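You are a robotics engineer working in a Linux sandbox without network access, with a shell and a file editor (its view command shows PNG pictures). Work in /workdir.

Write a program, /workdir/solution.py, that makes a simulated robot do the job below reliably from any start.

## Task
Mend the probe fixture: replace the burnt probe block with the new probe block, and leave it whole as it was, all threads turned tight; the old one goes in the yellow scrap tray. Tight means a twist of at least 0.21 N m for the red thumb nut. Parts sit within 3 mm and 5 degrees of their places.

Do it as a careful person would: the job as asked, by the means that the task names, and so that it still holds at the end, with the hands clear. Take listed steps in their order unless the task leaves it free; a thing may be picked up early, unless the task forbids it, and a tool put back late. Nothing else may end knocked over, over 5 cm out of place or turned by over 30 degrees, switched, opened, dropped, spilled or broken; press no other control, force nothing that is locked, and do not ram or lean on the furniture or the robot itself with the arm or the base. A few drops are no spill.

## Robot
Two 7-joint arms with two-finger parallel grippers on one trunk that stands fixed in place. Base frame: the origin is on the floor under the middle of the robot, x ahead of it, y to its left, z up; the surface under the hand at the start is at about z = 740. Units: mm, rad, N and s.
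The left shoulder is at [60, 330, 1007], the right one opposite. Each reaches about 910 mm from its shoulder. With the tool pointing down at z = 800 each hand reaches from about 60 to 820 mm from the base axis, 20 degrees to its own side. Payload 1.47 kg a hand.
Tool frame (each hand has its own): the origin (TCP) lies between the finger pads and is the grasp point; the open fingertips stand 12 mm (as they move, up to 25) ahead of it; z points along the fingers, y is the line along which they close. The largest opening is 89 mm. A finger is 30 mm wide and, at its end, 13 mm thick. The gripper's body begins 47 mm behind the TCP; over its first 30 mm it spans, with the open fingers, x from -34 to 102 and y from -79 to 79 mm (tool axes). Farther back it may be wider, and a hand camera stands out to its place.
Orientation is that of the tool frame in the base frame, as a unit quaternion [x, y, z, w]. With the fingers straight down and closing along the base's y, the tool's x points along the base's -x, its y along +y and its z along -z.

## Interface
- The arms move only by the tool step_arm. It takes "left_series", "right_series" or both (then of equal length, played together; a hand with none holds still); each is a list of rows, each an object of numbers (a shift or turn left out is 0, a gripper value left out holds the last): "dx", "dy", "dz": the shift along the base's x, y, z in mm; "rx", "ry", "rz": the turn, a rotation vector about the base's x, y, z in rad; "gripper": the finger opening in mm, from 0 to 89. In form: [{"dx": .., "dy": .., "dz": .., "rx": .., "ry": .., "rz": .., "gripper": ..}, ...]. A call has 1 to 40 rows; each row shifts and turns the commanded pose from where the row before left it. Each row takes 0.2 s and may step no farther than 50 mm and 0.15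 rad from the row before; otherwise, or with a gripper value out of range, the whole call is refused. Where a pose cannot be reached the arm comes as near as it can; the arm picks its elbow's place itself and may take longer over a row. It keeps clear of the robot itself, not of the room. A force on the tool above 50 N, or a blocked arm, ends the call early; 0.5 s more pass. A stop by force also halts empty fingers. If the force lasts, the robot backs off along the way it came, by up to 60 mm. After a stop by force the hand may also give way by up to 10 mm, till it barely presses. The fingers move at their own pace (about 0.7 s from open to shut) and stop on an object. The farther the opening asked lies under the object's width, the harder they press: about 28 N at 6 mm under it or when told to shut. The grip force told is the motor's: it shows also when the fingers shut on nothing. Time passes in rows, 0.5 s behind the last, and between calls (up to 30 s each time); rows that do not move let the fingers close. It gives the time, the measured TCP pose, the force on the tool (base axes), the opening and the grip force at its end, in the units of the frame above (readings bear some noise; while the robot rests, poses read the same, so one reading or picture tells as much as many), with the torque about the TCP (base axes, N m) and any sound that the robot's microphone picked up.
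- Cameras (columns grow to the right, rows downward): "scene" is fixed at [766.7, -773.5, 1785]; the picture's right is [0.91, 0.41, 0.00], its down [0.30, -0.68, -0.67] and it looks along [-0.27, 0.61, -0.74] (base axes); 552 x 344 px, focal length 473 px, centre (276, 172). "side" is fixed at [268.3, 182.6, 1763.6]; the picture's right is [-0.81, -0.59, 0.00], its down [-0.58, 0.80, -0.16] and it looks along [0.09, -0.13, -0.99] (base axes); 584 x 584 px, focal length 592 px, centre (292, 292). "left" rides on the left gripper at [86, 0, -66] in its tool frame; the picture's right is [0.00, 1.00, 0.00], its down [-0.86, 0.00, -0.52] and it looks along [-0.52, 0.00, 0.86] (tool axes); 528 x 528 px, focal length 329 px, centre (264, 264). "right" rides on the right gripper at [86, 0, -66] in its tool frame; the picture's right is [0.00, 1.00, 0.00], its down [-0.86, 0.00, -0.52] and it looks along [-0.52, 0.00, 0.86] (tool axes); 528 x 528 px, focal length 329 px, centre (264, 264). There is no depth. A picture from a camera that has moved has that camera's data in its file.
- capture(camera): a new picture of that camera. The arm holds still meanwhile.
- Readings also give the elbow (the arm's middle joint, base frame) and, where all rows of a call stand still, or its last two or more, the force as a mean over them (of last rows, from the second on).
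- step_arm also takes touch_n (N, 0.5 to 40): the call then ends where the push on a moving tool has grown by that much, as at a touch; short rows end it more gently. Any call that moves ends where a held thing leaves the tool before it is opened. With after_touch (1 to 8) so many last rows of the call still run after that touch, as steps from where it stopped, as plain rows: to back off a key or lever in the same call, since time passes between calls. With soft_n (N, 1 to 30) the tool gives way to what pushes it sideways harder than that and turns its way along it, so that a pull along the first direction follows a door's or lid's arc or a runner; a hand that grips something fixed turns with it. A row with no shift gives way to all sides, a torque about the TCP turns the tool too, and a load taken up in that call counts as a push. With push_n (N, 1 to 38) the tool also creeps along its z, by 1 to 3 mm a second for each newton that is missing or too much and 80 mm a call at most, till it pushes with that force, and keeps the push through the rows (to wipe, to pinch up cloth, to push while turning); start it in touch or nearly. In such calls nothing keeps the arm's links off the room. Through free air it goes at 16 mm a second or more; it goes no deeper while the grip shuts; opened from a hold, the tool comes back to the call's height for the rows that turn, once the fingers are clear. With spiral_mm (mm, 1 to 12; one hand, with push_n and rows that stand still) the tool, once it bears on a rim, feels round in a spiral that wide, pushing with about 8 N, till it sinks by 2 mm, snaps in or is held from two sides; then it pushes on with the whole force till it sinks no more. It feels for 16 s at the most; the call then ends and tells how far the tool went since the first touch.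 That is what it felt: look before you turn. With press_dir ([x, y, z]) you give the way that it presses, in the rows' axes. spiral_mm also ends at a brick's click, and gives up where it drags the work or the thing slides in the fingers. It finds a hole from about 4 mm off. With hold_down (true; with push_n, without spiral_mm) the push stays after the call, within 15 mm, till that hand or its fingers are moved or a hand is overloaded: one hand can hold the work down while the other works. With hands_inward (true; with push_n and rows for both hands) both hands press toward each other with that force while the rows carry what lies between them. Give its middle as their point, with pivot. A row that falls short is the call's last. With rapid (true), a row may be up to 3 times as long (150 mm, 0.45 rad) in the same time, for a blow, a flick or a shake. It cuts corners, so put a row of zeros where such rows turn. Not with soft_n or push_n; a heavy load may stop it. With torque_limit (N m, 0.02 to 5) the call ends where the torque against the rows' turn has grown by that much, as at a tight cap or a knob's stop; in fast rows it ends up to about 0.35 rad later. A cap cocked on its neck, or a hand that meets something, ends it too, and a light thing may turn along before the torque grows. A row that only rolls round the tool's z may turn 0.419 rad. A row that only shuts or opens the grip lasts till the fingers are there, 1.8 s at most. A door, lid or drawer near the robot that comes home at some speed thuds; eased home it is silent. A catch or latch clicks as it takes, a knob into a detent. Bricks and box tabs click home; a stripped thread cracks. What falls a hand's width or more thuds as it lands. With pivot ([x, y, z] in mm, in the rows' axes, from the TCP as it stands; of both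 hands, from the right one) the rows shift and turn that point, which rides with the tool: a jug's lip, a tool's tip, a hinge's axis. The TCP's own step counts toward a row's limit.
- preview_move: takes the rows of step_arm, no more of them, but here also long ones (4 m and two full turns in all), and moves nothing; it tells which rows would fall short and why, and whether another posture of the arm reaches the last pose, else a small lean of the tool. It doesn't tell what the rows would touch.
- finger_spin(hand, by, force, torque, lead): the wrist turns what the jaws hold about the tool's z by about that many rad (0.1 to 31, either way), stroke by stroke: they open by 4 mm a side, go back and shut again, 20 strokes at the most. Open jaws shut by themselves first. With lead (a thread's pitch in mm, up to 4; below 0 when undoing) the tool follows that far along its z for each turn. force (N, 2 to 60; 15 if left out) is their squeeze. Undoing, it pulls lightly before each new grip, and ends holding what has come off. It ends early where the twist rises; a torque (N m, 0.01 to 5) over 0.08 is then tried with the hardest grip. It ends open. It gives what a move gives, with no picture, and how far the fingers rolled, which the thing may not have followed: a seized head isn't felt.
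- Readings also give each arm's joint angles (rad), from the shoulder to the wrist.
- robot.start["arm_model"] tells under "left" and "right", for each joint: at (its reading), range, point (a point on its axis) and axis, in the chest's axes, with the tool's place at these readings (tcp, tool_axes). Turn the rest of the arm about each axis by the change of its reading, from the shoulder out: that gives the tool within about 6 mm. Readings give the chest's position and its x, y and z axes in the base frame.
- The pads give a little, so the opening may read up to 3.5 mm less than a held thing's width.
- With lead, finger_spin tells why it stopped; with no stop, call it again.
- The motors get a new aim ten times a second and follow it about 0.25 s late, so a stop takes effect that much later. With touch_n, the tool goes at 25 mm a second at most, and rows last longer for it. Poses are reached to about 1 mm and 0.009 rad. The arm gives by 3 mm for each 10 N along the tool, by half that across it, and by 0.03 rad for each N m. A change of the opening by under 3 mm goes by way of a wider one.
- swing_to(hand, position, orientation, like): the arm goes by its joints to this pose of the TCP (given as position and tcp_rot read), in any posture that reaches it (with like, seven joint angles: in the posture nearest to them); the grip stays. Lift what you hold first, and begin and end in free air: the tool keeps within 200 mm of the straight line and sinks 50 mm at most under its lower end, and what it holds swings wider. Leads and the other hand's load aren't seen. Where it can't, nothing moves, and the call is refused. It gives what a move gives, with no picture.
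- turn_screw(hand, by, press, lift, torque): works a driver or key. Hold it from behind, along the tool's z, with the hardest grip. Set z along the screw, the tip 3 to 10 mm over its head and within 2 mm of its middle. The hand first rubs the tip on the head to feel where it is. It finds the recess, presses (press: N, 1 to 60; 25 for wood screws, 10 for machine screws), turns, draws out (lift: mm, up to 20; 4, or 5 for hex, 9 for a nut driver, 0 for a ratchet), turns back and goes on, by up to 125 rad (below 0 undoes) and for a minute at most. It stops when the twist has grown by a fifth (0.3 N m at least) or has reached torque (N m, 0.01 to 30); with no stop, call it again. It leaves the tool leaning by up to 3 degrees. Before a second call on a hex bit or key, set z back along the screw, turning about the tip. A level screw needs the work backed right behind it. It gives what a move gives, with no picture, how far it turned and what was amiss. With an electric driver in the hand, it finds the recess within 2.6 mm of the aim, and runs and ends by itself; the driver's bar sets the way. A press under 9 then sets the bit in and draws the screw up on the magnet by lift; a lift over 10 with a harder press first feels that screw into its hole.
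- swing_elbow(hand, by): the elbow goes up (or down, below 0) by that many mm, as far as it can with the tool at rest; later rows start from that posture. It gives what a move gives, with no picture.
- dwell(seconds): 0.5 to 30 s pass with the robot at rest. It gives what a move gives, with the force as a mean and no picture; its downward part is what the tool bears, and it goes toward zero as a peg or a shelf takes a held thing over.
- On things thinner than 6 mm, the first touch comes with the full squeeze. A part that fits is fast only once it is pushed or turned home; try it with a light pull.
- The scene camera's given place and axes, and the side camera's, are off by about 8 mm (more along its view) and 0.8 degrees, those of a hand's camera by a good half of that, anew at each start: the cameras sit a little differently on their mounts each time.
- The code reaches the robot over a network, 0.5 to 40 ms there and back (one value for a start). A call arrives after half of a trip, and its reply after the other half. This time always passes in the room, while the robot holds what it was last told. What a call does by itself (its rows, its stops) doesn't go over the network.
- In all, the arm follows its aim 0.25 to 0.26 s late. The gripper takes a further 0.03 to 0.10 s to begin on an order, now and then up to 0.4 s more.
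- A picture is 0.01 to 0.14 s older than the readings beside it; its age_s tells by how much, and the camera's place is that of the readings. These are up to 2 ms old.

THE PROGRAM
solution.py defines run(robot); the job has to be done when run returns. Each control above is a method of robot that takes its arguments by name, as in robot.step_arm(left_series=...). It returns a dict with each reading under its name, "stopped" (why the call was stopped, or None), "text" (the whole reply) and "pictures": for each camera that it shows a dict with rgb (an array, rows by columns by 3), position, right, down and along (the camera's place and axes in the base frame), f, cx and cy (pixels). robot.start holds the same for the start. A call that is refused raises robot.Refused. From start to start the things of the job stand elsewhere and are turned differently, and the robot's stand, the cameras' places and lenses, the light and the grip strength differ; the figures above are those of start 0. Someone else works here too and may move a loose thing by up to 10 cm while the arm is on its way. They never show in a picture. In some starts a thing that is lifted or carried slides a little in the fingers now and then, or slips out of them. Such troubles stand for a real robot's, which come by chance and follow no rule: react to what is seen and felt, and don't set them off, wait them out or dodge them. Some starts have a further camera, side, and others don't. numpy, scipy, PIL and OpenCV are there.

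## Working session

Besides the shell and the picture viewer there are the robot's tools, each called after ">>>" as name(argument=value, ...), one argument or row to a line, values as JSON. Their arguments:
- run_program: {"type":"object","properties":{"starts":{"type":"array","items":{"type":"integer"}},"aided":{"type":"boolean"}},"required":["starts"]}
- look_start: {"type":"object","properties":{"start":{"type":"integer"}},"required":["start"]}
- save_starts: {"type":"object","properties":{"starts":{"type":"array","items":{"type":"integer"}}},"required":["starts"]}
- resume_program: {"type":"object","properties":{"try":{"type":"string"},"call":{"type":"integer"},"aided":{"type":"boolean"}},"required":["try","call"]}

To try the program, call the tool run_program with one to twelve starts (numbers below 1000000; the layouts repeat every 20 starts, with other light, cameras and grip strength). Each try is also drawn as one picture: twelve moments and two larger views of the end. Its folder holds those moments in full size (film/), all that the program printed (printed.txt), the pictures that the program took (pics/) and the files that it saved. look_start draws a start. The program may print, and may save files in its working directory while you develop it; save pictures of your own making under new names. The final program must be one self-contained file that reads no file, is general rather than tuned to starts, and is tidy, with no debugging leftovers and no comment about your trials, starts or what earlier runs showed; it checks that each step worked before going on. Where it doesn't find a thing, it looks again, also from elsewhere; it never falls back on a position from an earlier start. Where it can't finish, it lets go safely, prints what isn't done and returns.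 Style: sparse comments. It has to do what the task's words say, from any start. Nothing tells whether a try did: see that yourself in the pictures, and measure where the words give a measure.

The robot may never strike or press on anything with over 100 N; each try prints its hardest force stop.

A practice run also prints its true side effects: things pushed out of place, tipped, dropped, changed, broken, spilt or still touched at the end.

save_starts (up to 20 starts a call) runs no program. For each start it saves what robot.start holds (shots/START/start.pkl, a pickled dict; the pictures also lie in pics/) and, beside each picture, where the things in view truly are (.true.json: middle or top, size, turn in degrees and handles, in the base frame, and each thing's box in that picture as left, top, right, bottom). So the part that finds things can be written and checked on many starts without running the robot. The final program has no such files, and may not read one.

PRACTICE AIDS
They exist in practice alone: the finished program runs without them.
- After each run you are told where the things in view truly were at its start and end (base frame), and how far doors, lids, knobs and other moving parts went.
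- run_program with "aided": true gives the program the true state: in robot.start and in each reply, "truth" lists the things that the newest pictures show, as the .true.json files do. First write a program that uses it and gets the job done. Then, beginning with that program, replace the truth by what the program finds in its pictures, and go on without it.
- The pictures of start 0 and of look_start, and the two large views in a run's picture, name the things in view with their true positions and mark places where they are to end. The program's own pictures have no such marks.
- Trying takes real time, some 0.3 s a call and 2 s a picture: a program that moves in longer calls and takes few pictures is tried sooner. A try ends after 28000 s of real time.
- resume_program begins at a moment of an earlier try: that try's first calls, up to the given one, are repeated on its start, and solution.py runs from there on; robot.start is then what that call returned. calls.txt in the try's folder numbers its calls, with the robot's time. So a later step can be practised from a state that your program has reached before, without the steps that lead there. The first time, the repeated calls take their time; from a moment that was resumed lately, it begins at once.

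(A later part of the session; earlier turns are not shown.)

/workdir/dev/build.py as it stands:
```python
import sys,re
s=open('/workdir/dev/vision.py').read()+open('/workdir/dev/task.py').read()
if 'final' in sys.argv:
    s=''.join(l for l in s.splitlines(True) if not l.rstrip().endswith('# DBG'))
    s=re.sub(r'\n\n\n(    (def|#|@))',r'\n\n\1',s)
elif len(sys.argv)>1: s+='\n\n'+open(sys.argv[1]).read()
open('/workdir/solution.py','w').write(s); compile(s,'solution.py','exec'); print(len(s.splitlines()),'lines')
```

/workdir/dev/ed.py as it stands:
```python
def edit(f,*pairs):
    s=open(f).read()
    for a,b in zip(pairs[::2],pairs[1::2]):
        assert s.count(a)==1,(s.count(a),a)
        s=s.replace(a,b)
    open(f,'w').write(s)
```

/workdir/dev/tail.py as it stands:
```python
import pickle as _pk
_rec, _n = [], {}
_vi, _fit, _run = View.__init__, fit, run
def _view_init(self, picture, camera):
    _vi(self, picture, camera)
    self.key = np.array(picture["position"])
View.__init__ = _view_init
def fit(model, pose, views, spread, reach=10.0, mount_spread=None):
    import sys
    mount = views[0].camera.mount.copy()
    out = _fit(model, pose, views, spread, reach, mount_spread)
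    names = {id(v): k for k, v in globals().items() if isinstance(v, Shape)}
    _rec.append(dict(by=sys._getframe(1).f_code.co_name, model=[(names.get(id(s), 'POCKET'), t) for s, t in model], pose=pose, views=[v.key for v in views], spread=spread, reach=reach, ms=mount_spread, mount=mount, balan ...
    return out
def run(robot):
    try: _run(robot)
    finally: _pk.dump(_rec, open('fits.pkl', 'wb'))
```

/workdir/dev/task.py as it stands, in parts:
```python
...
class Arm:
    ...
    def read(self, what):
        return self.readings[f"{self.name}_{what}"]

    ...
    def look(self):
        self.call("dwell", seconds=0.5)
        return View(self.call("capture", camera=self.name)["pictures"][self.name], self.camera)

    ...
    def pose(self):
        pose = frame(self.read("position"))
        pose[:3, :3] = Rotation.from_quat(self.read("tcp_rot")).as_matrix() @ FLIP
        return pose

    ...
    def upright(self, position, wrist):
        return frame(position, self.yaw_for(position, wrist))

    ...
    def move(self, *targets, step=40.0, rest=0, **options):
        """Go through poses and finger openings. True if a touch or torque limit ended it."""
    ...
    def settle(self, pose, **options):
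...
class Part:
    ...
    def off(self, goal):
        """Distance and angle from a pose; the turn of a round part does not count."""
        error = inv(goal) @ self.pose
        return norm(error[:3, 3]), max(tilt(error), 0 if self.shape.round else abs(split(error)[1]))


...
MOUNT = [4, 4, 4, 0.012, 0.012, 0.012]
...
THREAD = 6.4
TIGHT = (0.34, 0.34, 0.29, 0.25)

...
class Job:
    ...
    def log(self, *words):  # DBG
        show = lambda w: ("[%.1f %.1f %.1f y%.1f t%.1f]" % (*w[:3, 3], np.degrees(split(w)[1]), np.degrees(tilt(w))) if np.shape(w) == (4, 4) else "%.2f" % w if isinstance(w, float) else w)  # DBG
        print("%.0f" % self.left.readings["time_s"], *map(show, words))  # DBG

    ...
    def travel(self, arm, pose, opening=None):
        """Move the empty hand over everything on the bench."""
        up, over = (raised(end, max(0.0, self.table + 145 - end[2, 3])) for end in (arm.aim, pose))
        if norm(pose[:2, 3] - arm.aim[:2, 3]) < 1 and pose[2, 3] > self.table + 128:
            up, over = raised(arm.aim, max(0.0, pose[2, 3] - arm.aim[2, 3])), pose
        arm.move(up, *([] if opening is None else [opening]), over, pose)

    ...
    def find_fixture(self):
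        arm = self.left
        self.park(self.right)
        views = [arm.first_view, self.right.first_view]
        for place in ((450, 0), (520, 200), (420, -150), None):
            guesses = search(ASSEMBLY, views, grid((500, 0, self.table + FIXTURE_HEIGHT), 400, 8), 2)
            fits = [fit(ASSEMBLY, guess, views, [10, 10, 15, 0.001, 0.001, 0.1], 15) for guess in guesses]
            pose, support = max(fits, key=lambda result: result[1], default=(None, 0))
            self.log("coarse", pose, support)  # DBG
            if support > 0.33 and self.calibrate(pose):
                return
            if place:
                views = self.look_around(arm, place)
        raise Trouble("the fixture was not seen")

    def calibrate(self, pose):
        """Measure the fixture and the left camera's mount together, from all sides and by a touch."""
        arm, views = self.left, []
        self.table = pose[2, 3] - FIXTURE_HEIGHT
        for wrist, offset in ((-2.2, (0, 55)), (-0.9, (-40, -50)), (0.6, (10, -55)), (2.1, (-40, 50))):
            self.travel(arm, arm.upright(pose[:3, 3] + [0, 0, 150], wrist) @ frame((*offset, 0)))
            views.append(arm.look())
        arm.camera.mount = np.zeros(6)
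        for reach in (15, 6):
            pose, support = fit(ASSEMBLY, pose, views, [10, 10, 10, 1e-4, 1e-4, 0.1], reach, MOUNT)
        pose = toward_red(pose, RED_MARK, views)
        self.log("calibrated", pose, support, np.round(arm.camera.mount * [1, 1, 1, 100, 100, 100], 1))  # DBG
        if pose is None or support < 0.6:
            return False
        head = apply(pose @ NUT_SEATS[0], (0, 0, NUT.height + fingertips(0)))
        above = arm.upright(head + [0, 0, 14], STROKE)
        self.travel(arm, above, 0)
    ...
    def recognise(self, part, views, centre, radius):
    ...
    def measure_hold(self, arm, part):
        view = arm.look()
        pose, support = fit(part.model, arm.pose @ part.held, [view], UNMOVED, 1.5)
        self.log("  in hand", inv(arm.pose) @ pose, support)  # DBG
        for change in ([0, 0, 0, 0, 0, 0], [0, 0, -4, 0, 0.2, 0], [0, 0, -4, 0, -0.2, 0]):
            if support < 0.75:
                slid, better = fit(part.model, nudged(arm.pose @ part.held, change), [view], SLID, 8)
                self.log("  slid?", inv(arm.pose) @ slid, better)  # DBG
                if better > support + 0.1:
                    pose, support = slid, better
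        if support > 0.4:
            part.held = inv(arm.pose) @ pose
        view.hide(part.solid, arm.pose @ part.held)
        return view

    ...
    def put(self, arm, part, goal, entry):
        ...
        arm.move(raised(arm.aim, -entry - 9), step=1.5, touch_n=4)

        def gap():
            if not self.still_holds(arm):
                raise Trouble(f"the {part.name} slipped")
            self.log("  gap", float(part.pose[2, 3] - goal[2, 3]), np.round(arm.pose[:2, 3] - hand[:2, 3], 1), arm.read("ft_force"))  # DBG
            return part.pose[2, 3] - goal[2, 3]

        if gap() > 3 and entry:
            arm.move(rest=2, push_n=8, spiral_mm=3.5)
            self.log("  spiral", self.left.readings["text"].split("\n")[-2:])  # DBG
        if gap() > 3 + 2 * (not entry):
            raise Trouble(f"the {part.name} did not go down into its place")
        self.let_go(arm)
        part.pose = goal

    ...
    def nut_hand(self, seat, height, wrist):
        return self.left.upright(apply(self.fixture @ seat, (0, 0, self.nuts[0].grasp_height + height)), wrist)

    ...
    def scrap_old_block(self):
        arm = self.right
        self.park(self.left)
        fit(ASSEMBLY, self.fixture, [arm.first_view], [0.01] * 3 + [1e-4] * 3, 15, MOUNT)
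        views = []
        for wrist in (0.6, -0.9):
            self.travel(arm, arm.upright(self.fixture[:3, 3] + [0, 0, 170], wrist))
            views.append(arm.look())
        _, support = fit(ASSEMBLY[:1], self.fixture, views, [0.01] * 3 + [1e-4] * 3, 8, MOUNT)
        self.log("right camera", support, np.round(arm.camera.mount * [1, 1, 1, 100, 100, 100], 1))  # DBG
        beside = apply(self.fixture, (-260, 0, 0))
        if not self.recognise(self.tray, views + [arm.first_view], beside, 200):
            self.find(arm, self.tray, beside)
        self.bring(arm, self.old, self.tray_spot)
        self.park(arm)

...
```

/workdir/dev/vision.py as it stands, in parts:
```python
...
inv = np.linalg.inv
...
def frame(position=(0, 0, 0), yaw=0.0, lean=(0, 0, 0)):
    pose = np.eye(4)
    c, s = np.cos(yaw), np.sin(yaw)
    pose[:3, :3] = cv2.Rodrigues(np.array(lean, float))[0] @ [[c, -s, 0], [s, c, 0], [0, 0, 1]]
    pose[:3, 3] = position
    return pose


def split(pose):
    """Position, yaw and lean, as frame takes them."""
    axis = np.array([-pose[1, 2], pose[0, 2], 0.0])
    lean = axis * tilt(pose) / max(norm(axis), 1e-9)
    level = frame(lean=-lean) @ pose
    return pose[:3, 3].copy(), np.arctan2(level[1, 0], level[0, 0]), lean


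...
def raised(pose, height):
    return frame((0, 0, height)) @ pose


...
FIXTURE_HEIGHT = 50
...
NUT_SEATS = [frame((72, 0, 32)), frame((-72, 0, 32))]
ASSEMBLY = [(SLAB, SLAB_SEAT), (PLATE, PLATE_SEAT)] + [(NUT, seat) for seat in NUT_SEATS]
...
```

```bash
cd /workdir && python3 - <<'E'
import sys; sys.path.insert(0,'dev')
from ed import edit
edit('dev/task.py',
'''        arm, views = self.left, []
        self.table = pose[2, 3] - FIXTURE_HEIGHT
        for wrist, offset in ((-2.2, (0, 55)), (-0.9, (-40, -50)), (0.6, (10, -55)), (2.1, (-40, 50))):
            self.travel(arm, arm.upright(pose[:3, 3] + [0, 0, 150], wrist) @ frame((*offset, 0)))
            views.append(arm.look())
        arm.camera.mount = np.zeros(6)
''','''        arm = self.left
        self.table = pose[2, 3] - FIXTURE_HEIGHT
        views = self.survey(arm, pose)
        arm.camera.mount = np.zeros(6)
''',
'''    def calibrate(self, pose):''','''    def survey(self, arm, pose):
        views = []
        for wrist, (x, y) in ((-2.2, (0, 55)), (-0.9, (-40, -50)), (0.6, (10, -55)), (2.1, (-40, 50))):
            self.travel(arm, arm.upright(pose[:3, 3] + [0, 0, 150], wrist) @ frame((x, -arm.side * y, 0)))
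            views.append(arm.look())
        return views

    def calibrate(self, pose):''',
'''        fit(ASSEMBLY, self.fixture, [arm.first_view], [0.01] * 3 + [1e-4] * 3, 15, MOUNT)
        views = []
        for wrist in (0.6, -0.9):
            self.travel(arm, arm.upright(self.fixture[:3, 3] + [0, 0, 170], wrist))
            views.append(arm.look())
        _, support = fit(ASSEMBLY[:1], self.fixture, views, [0.01] * 3 + [1e-4] * 3, 8, MOUNT)
        self.log("right camera", support,''','''        views = self.survey(arm, self.fixture) + [arm.first_view]
        for reach in (15, 5):
            _, support = fit(ASSEMBLY[:1], self.fixture, views, [1, 1, 0.3, 1e-4, 1e-4, 0.002], reach, MOUNT)
        self.log("right camera", _, support,''',
'self.recognise(self.tray, views + [arm.first_view], beside, 200)','self.recognise(self.tray, views, beside, 200)',
'''        if gap() > 3 and entry:
            arm.move(rest=2, push_n=8, spiral_mm=3.5)
            self.log("  spiral", self.left.readings["text"].split("\\n")[-2:])  # DBG
        if gap() > 3 + 2 * (not entry):
''','''        if entry and gap() > 3:
            arm.move(rest=7, push_n=7, soft_n=1.5)
        if entry and gap() > 3:
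            arm.move(rest=2, push_n=8, spiral_mm=3.5)
            self.log("  spiral", self.left.readings["text"].split("\\n")[-1:])  # DBG
        if gap() > (3 if entry else 9):
''',
'''        self.log("  in hand", inv(arm.pose) @ pose, support)  # DBG''','''        self.log("  in hand", inv(arm.pose) @ pose, support, arm.read("opening"), arm.read("gripper_force"))  # DBG''',
'TIGHT = (0.34, 0.34, 0.29, 0.25)','TIGHT = (0.33, 0.33, 0.3, 0.27, 0.25, 0.24)',
)
E
cat dev/tail.py > dev/tail_torque.py; cat >> dev/tail_torque.py <<'E'
_w = Job.withdraw
def _withdraw(self):
    arm = self.left
    if not arm.load and all(n.pose is not None and n.off(self.fixture @ s)[0] < 2 for n, s in zip(self.nuts, NUT_SEATS)):
        for nut, seat in zip(self.nuts, NUT_SEATS):
            self.travel(arm, self.nut_hand(seat, 22, 0.0), nut.open)
            arm.settle(self.nut_hand(seat, 19, 0.0))
            arm.move(self.nut_hand(seat, 0, 0.0), step=4)
            arm.move(0, rest=4)
            ms = []
            for k in range(22):
                arm.move(self.nut_hand(seat, 0, 0.012 * k), rest=2)
                ms.append(arm.read("moment")[2])
            print("BREAKAWAY", max(np.abs(ms)), arm.read("gripper_force"), ms)
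            arm.move(nut.open); arm.move(raised(arm.aim, 30), step=8)
    _w(self)
Job.withdraw = _withdraw
E
python3 dev/build.py dev/tail_torque.py
```

```text
987 lines
```

>>> run_program(
  starts=[28,29,30,31,32,33,34,35,36,37,38,39],
)

```text
start 28: the program ran to its end; ended at 752 s after 406 calls; force stops 0; side effects: none; picture: runs/017_start28/film.png
truly, at the start (base frame, mm): new probe block middle [390.0, 253.0, 758.0], turned 20.0 degrees; guard plate middle [447.0, 20.0, 817.0], turned -90.0 degrees; red thumb nut middle [447.0, 92.0, 832.0], turned -90.0 degrees; red thumb nut middle [447.0, -52.0, 832.0], turned -90.0 degrees; burnt probe block middle [447.0, 20.0, 808.0], turned -90.0 degrees; scrap tray top [447.0, -260.0, 744.0], turned -90.0 degrees; yellow scrap tray middle [447.0, -260.0, 754.0], turned -90.0 degrees; blue power relay middle [497.0, -460.0, 755.0], turned -78.0 degrees; leaflet middle [736.0, -21.0, 873.0], turned -96.0 degrees
truly, at the end (base frame, mm): new probe block middle [447.0, 20.0, 808.0], turned -90.0 degrees; guard plate middle [447.0, 19.0, 817.0], turned -90.0 degrees; red thumb nut middle [447.0, 92.0, 832.0], turned -97.0 degrees; red thumb nut middle [447.0, -52.0, 832.0], turned -95.0 degrees; burnt probe block middle [447.0, -262.0, 762.0], turned -90.0 degrees; scrap tray top [447.0, -260.0, 744.0], turned -90.0 degrees; blue power relay middle [497.0, -460.0, 755.0], turned -78.0 degrees; yellow scrap tray middle [447.0, -260.0, 754.0], turned -90.0 degrees
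0.0] 1.00 56.30 27.00
390   gap 0.04 [ 0.2 -1. ] [-0.6, 0.7, 0.5]
390   gap 0.04 [ 0.2 -1. ] [-0.6, 0.7, 0.5]
390   gap 0.04 [ 0.2 -1. ] [-0.6, 0.7, 0.5]
394   track guard plate [447.2 18.9 812.2 y90.0 t0.1] 0.99
394 == screw the first nut tight elbows 1277.40 1218.30
394   grasp thumb nut [0.0 0.0 30.0 y89.8 t0.0] 0.85 0.50
399   track thumb nut [499.6 91.1 790.3 y91.1 t0.0] 0.99
405   track thumb nut [499.2 91.3 790.2 y92.6 t0.0] 0.93
407   holds thumb nut [1.2 0.0 -30.1 y0.0 t0.1] 27.50 27.60
412   in hand [1.3 0.1 -30.6 y0.0 t0.2] 0.81 27.50 27.50
417   gap -0.48 [-0.4  0.2] [0.3, 0.6, -0.1]
417   gap -0.48 [-0.4  0.2] [0.3, 0.6, -0.1]
417   gap -0.48 [-0.4  0.2] [0.3, 0.6, -0.1]
421   track thumb nut [447.2 91.7 828.3 y89.8 t0.3] 1.00
432   pull -1.10 -0.10 27.50
496   torque stop at stroke 8 0.80
510   spin 0.33 1 41.10 |fingers rolled: 0.192|strokes: 2|stopped: the twist at the wrist rose to the torque asked for
520   spin 0.33 1 41.80 |fingers rolled: 2.007|strokes: 2
534   spin 0.30 2 41.10 |fingers rolled: 0.035|strokes: 2|stopped: the twist at the wrist rose to the torque asked for
542   track thumb nut [447.4 91.8 822.1 y90.1 t0.0] 1.00
542 == screw the second nut tight elbows 1298.00 1220.70
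542   grasp thumb nut [0.0 0.0 30.0 y59.9 t0.0] 0.29 0.19
545   track thumb nut [500.9 -53.1 790.2 y90.9 t0.1] 1.00
551   track thumb nut [501.0 -52.9 790.3 y89.3 t0.1] 1.00
553   holds thumb nut [0.7 0.0 -28.7 y0.0 t0.1] 27.60 27.20
557   in hand [0.9 0.2 -28.9 y-0.0 t0.1] 0.91 27.60 26.90
563   gap -0.16 [-0.2  0.1] [0.0, -0.8, -0.4]
563   gap -0.16 [-0.2  0.1] [0.0, -0.8, -0.4]
563   gap -0.16 [-0.2  0.1] [0.0, -0.8, -0.4]
567   track thumb nut [447.8 -52.3 828.8 y90.5 t0.3] 1.00
580   pull -2.40 0.00 27.90
641   torque stop at stroke 8 0.80
656   spin 0.33 1 41.10 |fingers rolled: 0.471|strokes: 2|stopped: the twist at the wrist rose to the torque asked for
669   spin 0.33 2 41.00 |fingers rolled: 0.017|strokes: 2|stopped: the twist at the wrist rose to the torque asked for
676   track thumb nut [447.5 -52.5 823.0 y90.1 t0.1] 1.00
The new block is fitted, both nuts are tight and the burnt block is in the scrap tray.
BREAKAWAY 0.26 27.6 [-0.13, -0.21, -0.1, -0.13, -0.15, -0.23, -0.23, -0.12, -0.04, -0.19, 0.0, -0.26, -0.03, -0.09, -0.24, -0.17, -0.14, 0.06, -0.24, -0.26, -0.12, -0.23]
BREAKAWAY 0.29 27.9 [0.01, -0.29, -0.23, -0.01, -0.09, -0.11, -0.26, -0.16, -0.02, -0.13, -0.1, -0.07, -0.08, -0.22, -0.15, -0.06, -0.03, 0.03, -0.11, -0.09, -0.1, -0.08]

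start 29: the program ran to its end; ended at 745 s after 412 calls; force stops 0; side effects: none; picture: runs/017_start29/film.png
truly, at the start (base frame, mm): new probe block middle [627.0, 170.0, 758.0], turned 141.0 degrees; guard plate middle [497.0, -30.0, 817.0], turned -90.0 degrees; red thumb nut middle [497.0, 42.0, 832.0], turned -90.0 degrees; red thumb nut middle [497.0, -102.0, 832.0], turned -90.0 degrees; burnt probe block middle [497.0, -30.0, 808.0], turned -90.0 degrees; scrap tray top [497.0, -310.0, 744.0], turned -90.0 degrees; yellow scrap tray middle [497.0, -310.0, 754.0], turned -90.0 degrees; blue power relay middle [547.0, -510.0, 755.0], turned -78.0 degrees
truly, at the end (base frame, mm): new probe block middle [497.0, -29.0, 808.0], turned -90.0 degrees; guard plate middle [497.0, -30.0, 817.0], turned -90.0 degrees; red thumb nut middle [497.0, 42.0, 832.0], turned -96.0 degrees; red thumb nut middle [497.0, -102.0, 832.0], turned -122.0 degrees; burnt probe block middle [497.0, -308.0, 762.0], turned -90.0 degrees; scrap tray top [497.0, -310.0, 744.0], turned -90.0 degrees; blue power relay middle [547.0, -510.0, 755.0], turned -78.0 degrees; yellow scrap tray middle [497.0, -310.0, 754.0], turned -90.0 degrees
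 55.60 22.70
387   in hand [-0.7 0.2 -23.5 y-0.2 t0.4] 1.01 55.60 22.50
394   gap -0.10 [0.1 0.2] [0.1, 0.3, 0.2]
394   gap -0.10 [0.1 0.2] [0.1, 0.3, 0.2]
394   gap -0.10 [0.1 0.2] [0.1, 0.3, 0.2]
398   track guard plate [496.8 -29.3 812.3 y90.2 t0.2] 0.99
398 == screw the first nut tight elbows 1252.80 1247.30
398   grasp thumb nut [0.0 0.0 30.0 y90.3 t0.0] 0.61 0.54
403   track thumb nut [548.7 41.2 790.2 y88.0 t0.0] 0.99
409   track thumb nut [548.4 41.2 790.2 y88.1 t0.0] 0.95
411   holds thumb nut [-1.0 0.0 -29.8 y0.0 t0.4] 27.60 27.30
415   in hand [-0.8 -0.4 -29.9 y0.0 t0.4] 0.88 27.60 27.10
421   gap -0.87 [-0.2  0.1] [0.6, -0.7, -0.3]
421   gap -0.87 [-0.2  0.1] [0.6, -0.7, -0.3]
421   gap -0.87 [-0.2  0.1] [0.6, -0.7, -0.3]
424   track thumb nut [496.3 42.6 828.3 y89.6 t0.3] 1.00
438   pull -0.30 0.00 27.00
497   torque stop at stroke 8 0.80
512   spin 0.33 1 41.10 |fingers rolled: 0.017|strokes: 2|stopped: the twist at the wrist rose to the torque asked for
526   spin 0.33 2 42.40 |fingers rolled: 0.279|strokes: 2|stopped: the twist at the wrist rose to the torque asked for
533   track thumb nut [496.8 42.7 822.2 y90.2 t0.1] 1.00
533 == screw the second nut tight elbows 1278.90 1246.30
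533   grasp thumb nut [0.0 0.0 30.0 y90.2 t0.0] 0.65 0.73
537   track thumb nut [548.7 -101.7 790.1 y87.8 t0.0] 1.00
545   track thumb nut [548.7 -101.9 790.2 y87.0 t0.1] 1.00
546   holds thumb nut [-0.5 0.0 -27.8 y0.0 t0.1] 28.30 27.60
551   in hand [-0.3 -0.3 -27.8 y-0.0 t0.1] 0.90 28.30 27.30
556   gap -0.00 [-0.4  0.3] [0.1, -0.7, -0.3]
556   gap -0.00 [-0.4  0.3] [0.1, -0.7, -0.3]
556   gap -0.00 [-0.4  0.3] [0.1, -0.7, -0.3]
560   track thumb nut [497.0 -101.6 828.9 y90.1 t0.1] 1.00
574   pull 0.10 0.00 27.40
634   torque stop at stroke 8 0.80
650   spin 0.33 1 41.20 |fingers rolled: 0.192|strokes: 2|stopped: the twist at the wrist rose to the torque asked for
663   spin 0.33 2 41.20 |fingers rolled: 0.017|strokes: 2|stopped: the twist at the wrist rose to the torque asked for
670   track thumb nut [496.8 -101.5 822.9 y90.2 t0.0] 1.00
The new block is fitted, both nuts are tight and the burnt block is in the scrap tray.
BREAKAWAY 0.29 27.9 [-0.04, -0.1, 0.08, 0.13, 0.05, -0.18, -0.12, -0.18, -0.01, -0.21, -0.27, -0.19, -0.01, -0.18, -0.04, -0.21, -0.12, -0.22, -0.11, -0.25, -0.06, -0.29]
BREAKAWAY 0.29 27.8 [-0.08, -0.19, -0.24, -0.27, -0.28, -0.12, -0.17, -0.03, -0.18, -0.03, -0.09, -0.29, -0.15, -0.1, -0.21, -0.22, -0.16, -0.12, -0.21, -0.22, -0.2, -0.14]

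start 30: the program ran to its end; ended at 817 s after 410 calls; force stops 0; side effects: none; picture: runs/017_start30/film.png
truly, at the start (base frame, mm): new probe block middle [421.0, 242.0, 758.0], turned -152.0 degrees; guard plate middle [397.0, 20.0, 817.0], turned -90.0 degrees; red thumb nut middle [397.0, 92.0, 832.0], turned -90.0 degrees; red thumb nut middle [397.0, -52.0, 832.0], turned -90.0 degrees; burnt probe block middle [397.0, 20.0, 808.0], turned -90.0 degrees; scrap tray top [397.0, -260.0, 744.0], turned -90.0 degrees; yellow scrap tray middle [397.0, -260.0, 754.0], turned -90.0 degrees; blue power relay middle [447.0, -460.0, 755.0], turned -78.0 degrees; leaflet middle [755.0, 151.0, 873.0], turned -82.0 degrees
truly, at the end (base frame, mm): new probe block middle [397.0, 21.0, 808.0], turned -90.0 degrees; guard plate middle [397.0, 19.0, 817.0], turned -90.0 degrees; red thumb nut middle [397.0, 92.0, 832.0], turned -99.0 degrees; red thumb nut middle [397.0, -52.0, 832.0], turned -111.0 degrees; burnt probe block middle [396.0, -258.0, 762.0], turned -89.0 degrees; scrap tray top [397.0, -260.0, 744.0], turned -90.0 degrees; blue power relay middle [447.0, -460.0, 755.0], turned -78.0 degrees; yellow scrap tray middle [397.0, -260.0, 754.0], turned -90.0 degrees
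 gap 0.30 [-0.1 -0.8] [0.0, -0.2, -0.2]
397   track guard plate [397.0 20.0 812.3 y90.1 t0.2] 0.99
397 == screw the first nut tight elbows 1298.90 1220.50
397   grasp thumb nut [0.0 0.0 30.0 y90.0 t0.0] 0.36 0.55
402   track thumb nut [449.5 92.5 790.0 y90.8 t0.0] 1.00
408   track thumb nut [449.3 92.5 789.9 y91.7 t0.0] 0.93
410   holds thumb nut [-0.2 0.0 -31.6 y0.0 t0.4] 27.40 25.10
414   in hand [-0.4 -0.7 -31.6 y0.0 t0.4] 0.91 27.40 25.40
418   gap 4.09 [-0.4 -0.6] [0.0, 0.2, 1.0]
420   gap -0.31 [-0.6  0.2] [-3.5, 1.6, 7.4]
420   gap -0.31 [-0.6  0.2] [-3.5, 1.6, 7.4]
424   track thumb nut [397.2 92.8 828.0 y89.7 t0.2] 0.99
438   pull -0.20 0.00 27.20
503   torque stop at stroke 8 0.80
520   spin 0.33 1 41.90 |fingers rolled: 0.838|strokes: 2|stopped: the twist at the wrist rose to the torque asked for
547   spin 0.33 1 42.10 |fingers rolled: 2.007|strokes: 4
557   spin 0.30 1 41.60 |fingers rolled: 2.007|strokes: 2
576   spin 0.27 1 41.70 |fingers rolled: 2.007|strokes: 3
591   spin 0.25 2 41.20 |fingers rolled: 0.367|strokes: 2|stopped: the twist at the wrist rose to the torque asked for
598   track thumb nut [397.4 92.8 822.3 y90.1 t0.1] 1.00
598 == screw the second nut tight elbows 1302.40 1222.10
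598   grasp thumb nut [0.0 0.0 30.0 y90.1 t0.0] 0.66 0.78
603   track thumb nut [449.8 -51.2 790.0 y88.5 t0.0] 1.00
609   track thumb nut [449.6 -51.1 790.1 y87.1 t0.0] 1.00
611   holds thumb nut [0.4 0.0 -30.5 y0.0 t0.2] 28.20 25.20
616   in hand [0.7 -0.5 -30.4 y-0.0 t0.2] 0.95 28.20 25.20
620   gap 4.37 [ 0.5 -0.1] [-0.5, 0.4, -0.5]
622   gap -0.14 [-0.1 -0.2] [0.0, -1.0, 3.8]
622   gap -0.14 [-0.1 -0.2] [0.0, -1.0, 3.8]
626   track thumb nut [397.6 -51.1 828.5 y90.3 t0.1] 1.00
640   pull 0.10 0.00 27.00
705   torque stop at stroke 8 0.80
722   spin 0.33 1 41.20 |fingers rolled: 0.925|strokes: 2|stopped: the twist at the wrist rose to the torque asked for
736   spin 0.33 2 41.30 |fingers rolled: 0.384|strokes: 2|stopped: the twist at the wrist rose to the torque asked for
743   track thumb nut [397.5 -51.2 822.5 y90.1 t0.0] 1.00
The new block is fitted, both nuts are tight and the burnt block is in the scrap tray.
BREAKAWAY 0.39 26.2 [0.06, -0.02, -0.14, -0.08, -0.2, -0.11, -0.06, -0.2, -0.04, -0.16, -0.24, -0.27, -0.05, -0.39, -0.07, -0.29, -0.26, -0.2, -0.24, -0.16, -0.16, -0.28]
BREAKAWAY 0.26 26.0 [-0.08, -0.13, -0.07, -0.1, -0.05, -0.22, -0.15, -0.14, -0.26, -0.23, -0.12, -0.07, -0.18, -0.18, -0.12, -0.24, -0.1, -0.1, -0.15, -0.18, -0.13, -0.18]

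start 31: the program ran to its end; ended at 796 s after 440 calls; force stops 0; side effects: none; picture: runs/017_start31/film.png
truly, at the start (base frame, mm): new probe block middle [717.0, 349.0, 758.0], turned 124.0 degrees; guard plate middle [497.0, 70.0, 817.0], turned -90.0 degrees; red thumb nut middle [497.0, 142.0, 832.0], turned -90.0 degrees; red thumb nut middle [497.0, -2.0, 832.0], turned -90.0 degrees; burnt probe block middle [497.0, 70.0, 808.0], turned -90.0 degrees; scrap tray top [497.0, -210.0, 744.0], turned -90.0 degrees; yellow scrap tray middle [497.0, -210.0, 754.0], turned -90.0 degrees
truly, at the end (base frame, mm): new probe block middle [497.0, 70.0, 808.0], turned -90.0 degrees; guard plate middle [497.0, 69.0, 817.0], turned -90.0 degrees; red thumb nut middle [497.0, 142.0, 832.0], turned -107.0 degrees; red thumb nut middle [497.0, -2.0, 832.0], turned -67.0 degrees; burnt probe block middle [497.0, -207.0, 762.0], turned -90.0 degrees; scrap tray top [497.0, -210.0, 744.0], turned -90.0 degrees; blue power relay middle [547.0, -410.0, 755.0], turned -78.0 degrees; yellow scrap tray middle [497.0, -210.0, 754.0], turned -90.0 degrees
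 [-0.3 -0.7] [-0.3, 0.8, 4.9]
431   gap 0.08 [-0.3 -0.7] [-0.3, 0.8, 4.9]
435   track guard plate [496.6 69.8 812.2 y90.0 t0.2] 0.99
435 == screw the first nut tight elbows 1175.90 1244.00
435   grasp thumb nut [0.0 0.0 30.0 y90.0 t0.0] 0.32 0.37
440   track thumb nut [547.0 142.7 790.1 y89.4 t0.0] 1.01
446   track thumb nut [546.8 142.9 789.9 y88.1 t0.0] 0.95
448   holds thumb nut [-0.1 0.0 -30.2 y0.0 t0.1] 27.90 27.60
453   in hand [-0.1 -0.8 -30.3 y-0.0 t0.1] 0.89 27.90 27.70
458   gap 4.76 [1.1 0.2] [0.0, -0.5, 0.2]
460   gap 3.47 [0.3 0. ] [-0.3, -1.2, 0.8]
467   spiral ['stopped in row 2 (left hand): it sank and bears again, or is held from two sides; the commanded pose is now the measured one']
467   gap -1.13 [-0.8  0.3] [0.3, 0.1, 0.1]
472   track thumb nut [496.4 143.0 828.1 y89.9 t0.2] 1.00
485   pull -2.20 0.00 28.00
548   torque stop at stroke 8 0.80
564   spin 0.33 1 42.40 |fingers rolled: 0.646|strokes: 2|stopped: the twist at the wrist rose to the torque asked for
578   spin 0.33 2 41.30 |fingers rolled: 0.017|strokes: 2|stopped: the twist at the wrist rose to the torque asked for
584   track thumb nut [496.9 143.0 822.1 y90.0 t0.1] 1.00
584 == screw the second nut tight elbows 1202.50 1245.90
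584   grasp thumb nut [0.0 0.0 30.0 y90.1 t0.0] 0.62 0.60
589   track thumb nut [548.0 -2.4 790.1 y88.4 t0.0] 1.00
594   track thumb nut [548.2 -2.1 790.1 y87.8 t0.1] 1.00
595   holds thumb nut [-0.1 0.0 -30.7 y0.0 t0.1] 27.40 27.40
600   in hand [-0.2 -0.9 -30.9 y-0.0 t0.1] 0.97 27.40 28.20
606   gap -0.32 [-0.4 -0.2] [0.4, 0.4, 0.2]
606   gap -0.32 [-0.4 -0.2] [0.4, 0.4, 0.2]
606   gap -0.32 [-0.4 -0.2] [0.4, 0.4, 0.2]
610   track thumb nut [496.5 -1.3 828.1 y90.3 t0.3] 0.98
622   pull -0.10 0.10 27.40
685   torque stop at stroke 8 0.80
699   spin 0.33 1 41.40 |fingers rolled: 0.035|strokes: 2|stopped: the twist at the wrist rose to the torque asked for
713   spin 0.33 2 42.10 |fingers rolled: 0.017|strokes: 2|stopped: the twist at the wrist rose to the torque asked for
719   track thumb nut [496.7 -1.5 822.5 y90.0 t0.1] 1.00
The new block is fitted, both nuts are tight and the burnt block is in the scrap tray.
BREAKAWAY 0.27 27.6 [-0.02, -0.21, -0.12, -0.2, -0.13, -0.2, -0.18, -0.18, -0.13, -0.11, -0.14, -0.27, -0.06, -0.07, -0.06, -0.1, -0.14, -0.03, -0.12, -0.06, -0.1, -0.15]
BREAKAWAY 0.23 28.1 [-0.08, -0.16, -0.11, -0.23, -0.18, -0.13, -0.03, -0.11, -0.12, -0.13, -0.15, -0.02, -0.06, -0.13, -0.01, -0.12, -0.06, -0.07, -0.07, -0.02, -0.1, -0.2]

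start 32: the program ran to its end; ended at 756 s after 409 calls; force stops 0; side effects: none; picture: runs/017_start32/film.png
truly, at the start (base frame, mm): new probe block middle [535.0, 210.0, 758.0], turned 136.0 degrees; guard plate middle [497.0, 20.0, 817.0], turned -90.0 degrees; red thumb nut middle [497.0, 92.0, 832.0], turned -90.0 degrees; red thumb nut middle [497.0, -52.0, 832.0], turned -90.0 degrees; burnt probe block middle [497.0, 20.0, 808.0], turned -90.0 degrees; scrap tray top [497.0, -260.0, 744.0], turned -90.0 degrees; leaflet middle [736.0, 128.0, 873.0], turned -93.0 degrees; yellow scrap tray middle [497.0, -260.0, 754.0], turned -90.0 degrees
truly, at the end (base frame, mm): new probe block middle [497.0, 20.0, 808.0], turned -90.0 degrees; guard plate middle [497.0, 19.0, 817.0], turned -90.0 degrees; red thumb nut middle [497.0, 92.0, 832.0], turned -134.0 degrees; red thumb nut middle [497.0, -52.0, 832.0], turned -124.0 degrees; burnt probe block middle [497.0, -256.0, 762.0], turned -90.0 degrees; scrap tray top [497.0, -260.0, 744.0], turned -90.0 degrees; blue power relay middle [547.0, -460.0, 755.0], turned -78.0 degrees; yellow scrap tray middle [497.0, -260.0, 754.0], turned -90.0 degrees
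.3 y0.0 t0.1] 55.90 22.60
390   in hand [-0.3 0.7 -23.4 y-0.3 t0.2] 1.00 55.90 22.70
398   gap 0.18 [ 0.  -0.2] [-0.1, 0.5, -0.5]
398   gap 0.18 [ 0.  -0.2] [-0.1, 0.5, -0.5]
398   gap 0.18 [ 0.  -0.2] [-0.1, 0.5, -0.5]
401   track guard plate [496.7 19.1 812.1 y90.2 t0.1] 0.99
401 == screw the first nut tight elbows 1272.80 1234.40
401   grasp thumb nut [0.0 0.0 30.0 y90.0 t0.0] 1.09 0.45
406   track thumb nut [548.9 92.4 790.3 y89.8 t0.0] 1.00
412   track thumb nut [549.0 92.6 790.2 y88.6 t0.1] 0.98
414   holds thumb nut [-0.1 0.0 -29.6 y0.0 t0.3] 27.20 27.10
419   in hand [-0.1 0.1 -29.9 y-0.0 t0.3] 0.98 27.20 27.40
424   gap -0.17 [ 0.4 -0.1] [0.2, -0.1, 0.0]
424   gap -0.17 [ 0.4 -0.1] [0.2, -0.1, 0.0]
424   gap -0.17 [ 0.4 -0.1] [0.2, -0.1, 0.0]
428   track thumb nut [496.3 91.9 828.6 y89.8 t0.0] 1.00
444   pull -1.60 0.00 27.50
505   torque stop at stroke 8 0.80
520   spin 0.33 1 42.50 |fingers rolled: 0.192|strokes: 2|stopped: the twist at the wrist rose to the torque asked for
533   spin 0.33 2 40.90 |fingers rolled: 0.017|strokes: 2|stopped: the twist at the wrist rose to the torque asked for
541   track thumb nut [496.4 92.1 822.2 y89.9 t0.0] 1.00
541 == screw the second nut tight elbows 1290.00 1233.60
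541   grasp thumb nut [0.0 0.0 30.0 y89.9 t0.0] 0.88 0.66
545   track thumb nut [548.2 -51.5 790.3 y90.6 t0.0] 1.00
553   track thumb nut [548.5 -51.5 790.1 y92.6 t0.1] 0.99
554   holds thumb nut [-0.0 0.0 -29.9 y0.0 t0.2] 28.20 27.40
559   in hand [0.1 0.2 -29.9 y0.0 t0.2] 0.89 28.20 27.40
564   gap -0.43 [-0.  0.] [-0.4, -0.5, 1.0]
564   gap -0.43 [-0.  0.] [-0.4, -0.5, 1.0]
564   gap -0.43 [-0.  0.] [-0.4, -0.5, 1.0]
568   track thumb nut [496.6 -52.2 828.7 y89.6 t0.2] 1.00
582   pull 0.40 0.00 28.30
643   torque stop at stroke 8 0.80
659   spin 0.33 1 41.00 |fingers rolled: 0.506|strokes: 2|stopped: the twist at the wrist rose to the torque asked for
672   spin 0.33 2 42.40 |fingers rolled: 0.017|strokes: 2|stopped: the twist at the wrist rose to the torque asked for
680   track thumb nut [496.4 -52.2 822.7 y89.9 t0.1] 1.00
The new block is fitted, both nuts are tight and the burnt block is in the scrap tray.
BREAKAWAY 0.34 27.9 [0.15, -0.06, -0.1, -0.07, 0.04, 0.0, -0.34, -0.08, -0.17, -0.3, -0.18, -0.09, 0.0, -0.12, -0.21, -0.22, -0.26, 0.05, -0.15, -0.25, -0.28, -0.11]
BREAKAWAY 0.28 27.8 [0.04, -0.21, -0.25, -0.21, -0.16, -0.28, -0.24, -0.14, -0.23, -0.09, -0.23, -0.13, -0.18, -0.16, -0.1, -0.13, -0.21, -0.21, -0.24, -0.19, -0.17, -0.13]

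start 33: the program ran to its end; ended at 762 s after 428 calls; force stops 0; side effects: none; picture: runs/017_start33/film.png
truly, at the start (base frame, mm): new probe block middle [628.0, 349.0, 758.0], turned -124.0 degrees; guard plate middle [497.0, 20.0, 817.0], turned -90.0 degrees; red thumb nut middle [497.0, 92.0, 832.0], turned -90.0 degrees; red thumb nut middle [497.0, -52.0, 832.0], turned -90.0 degrees; burnt probe block middle [497.0, 20.0, 808.0], turned -90.0 degrees; scrap tray top [497.0, -260.0, 744.0], turned -90.0 degrees; yellow scrap tray middle [497.0, -260.0, 754.0], turned -90.0 degrees
truly, at the end (base frame, mm): new probe block middle [497.0, 20.0, 808.0], turned -90.0 degrees; guard plate middle [498.0, 20.0, 817.0], turned -90.0 degrees; red thumb nut middle [497.0, 92.0, 832.0], turned -73.0 degrees; red thumb nut middle [497.0, -52.0, 832.0], turned -64.0 degrees; burnt probe block middle [498.0, -264.0, 762.0], turned -90.0 degrees; scrap tray top [497.0, -260.0, 744.0], turned -90.0 degrees; blue power relay middle [547.0, -460.0, 755.0], turned -78.0 degrees; yellow scrap tray middle [497.0, -260.0, 754.0], turned -90.0 degrees
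.8 y0.0 t0.0] 56.20 22.90
418   in hand [-0.7 0.4 -24.0 y0.1 t0.1] 1.00 56.20 22.70
425   gap 0.37 [0.8 0.5] [0.3, -0.2, -2.1]
425   gap 0.37 [0.8 0.5] [0.3, -0.2, -2.1]
425   gap 0.37 [0.8 0.5] [0.3, -0.2, -2.1]
429   track guard plate [497.1 20.6 811.9 y90.1 t0.2] 0.99
429 == screw the first nut tight elbows 1269.90 1255.50
429   grasp thumb nut [0.0 0.0 30.0 y90.1 t0.0] 0.59 0.45
434   track thumb nut [548.6 93.0 789.9 y90.2 t0.1] 1.00
440   track thumb nut [548.5 92.9 789.7 y92.8 t0.0] 0.80
442   holds thumb nut [-0.2 0.0 -30.1 y0.0 t0.4] 27.00 17.20
446   in hand [0.1 -0.4 -30.1 y-0.0 t0.5] 1.00 27.00 16.90
451   gap -0.77 [-0.4  0. ] [0.4, 0.9, 0.5]
451   gap -0.77 [-0.4  0. ] [0.4, 0.9, 0.5]
451   gap -0.77 [-0.4  0. ] [0.4, 0.9, 0.5]
455   track thumb nut [496.3 92.3 828.0 y90.0 t0.2] 1.00
466   pull 0.20 0.00 27.70
523   torque stop at stroke 8 0.80
537   spin 0.33 1 41.20 |fingers rolled: 0.367|strokes: 2|stopped: the twist at the wrist rose to the torque asked for
550   spin 0.33 2 41.50 |fingers rolled: 0.035|strokes: 2|stopped: the twist at the wrist rose to the torque asked for
558   track thumb nut [496.4 92.2 822.1 y90.0 t0.1] 1.00
558 == screw the second nut tight elbows 1288.10 1255.50
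558   grasp thumb nut [0.0 0.0 30.0 y89.9 t0.0] 0.13 0.66
562   track thumb nut [549.1 -51.2 789.8 y91.8 t0.0] 1.00
569   track thumb nut [549.2 -51.2 789.8 y93.8 t0.1] 0.98
571   holds thumb nut [-0.4 0.0 -29.7 y0.0 t0.2] 27.60 20.40
575   in hand [-0.3 -0.5 -29.9 y0.0 t0.2] 1.01 27.60 20.50
581   gap -0.66 [-0.2 -0.1] [-0.1, 0.3, 0.2]
581   gap -0.66 [-0.2 -0.1] [-0.1, 0.3, 0.2]
581   gap -0.66 [-0.2 -0.1] [-0.1, 0.3, 0.2]
585   track thumb nut [496.2 -51.7 827.7 y90.1 t0.2] 1.00
596   pull 0.20 0.00 27.90
654   torque stop at stroke 8 0.80
668   spin 0.33 1 41.50 |fingers rolled: 0.035|strokes: 2|stopped: the twist at the wrist rose to the torque asked for
681   spin 0.33 2 41.00 |fingers rolled: 0.035|strokes: 2|stopped: the twist at the wrist rose to the torque asked for
688   track thumb nut [496.7 -51.9 822.5 y90.0 t0.1] 1.00
The new block is fitted, both nuts are tight and the burnt block is in the scrap tray.
BREAKAWAY 0.38 28.4 [-0.19, -0.38, -0.22, -0.27, -0.19, -0.29, -0.33, -0.32, -0.24, -0.13, -0.25, -0.22, -0.25, -0.23, -0.18, -0.27, 0.0, -0.22, -0.15, -0.29, -0.1, -0.22]
BREAKAWAY 0.32 28.1 [-0.12, -0.27, -0.12, -0.21, -0.07, -0.32, -0.19, -0.16, -0.07, -0.24, -0.12, -0.07, -0.12, -0.11, -0.14, -0.06, -0.11, -0.12, -0.19, 0.06, -0.07, 0.01]

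start 34: the program ran to its end; ended at 759 s after 433 calls; force stops 0; side effects: none; picture: runs/017_start34/film.png
truly, at the start (base frame, mm): new probe block middle [722.0, 331.0, 758.0], turned -87.0 degrees; guard plate middle [497.0, 20.0, 817.0], turned -90.0 degrees; red thumb nut middle [497.0, 92.0, 832.0], turned -90.0 degrees; red thumb nut middle [497.0, -52.0, 832.0], turned -90.0 degrees; burnt probe block middle [497.0, 20.0, 808.0], turned -90.0 degrees; scrap tray top [497.0, -260.0, 744.0], turned -90.0 degrees; yellow scrap tray middle [497.0, -260.0, 754.0], turned -90.0 degrees; blue power relay middle [547.0, -460.0, 755.0], turned -78.0 degrees; leaflet middle [793.0, -60.0, 873.0], turned -103.0 degrees
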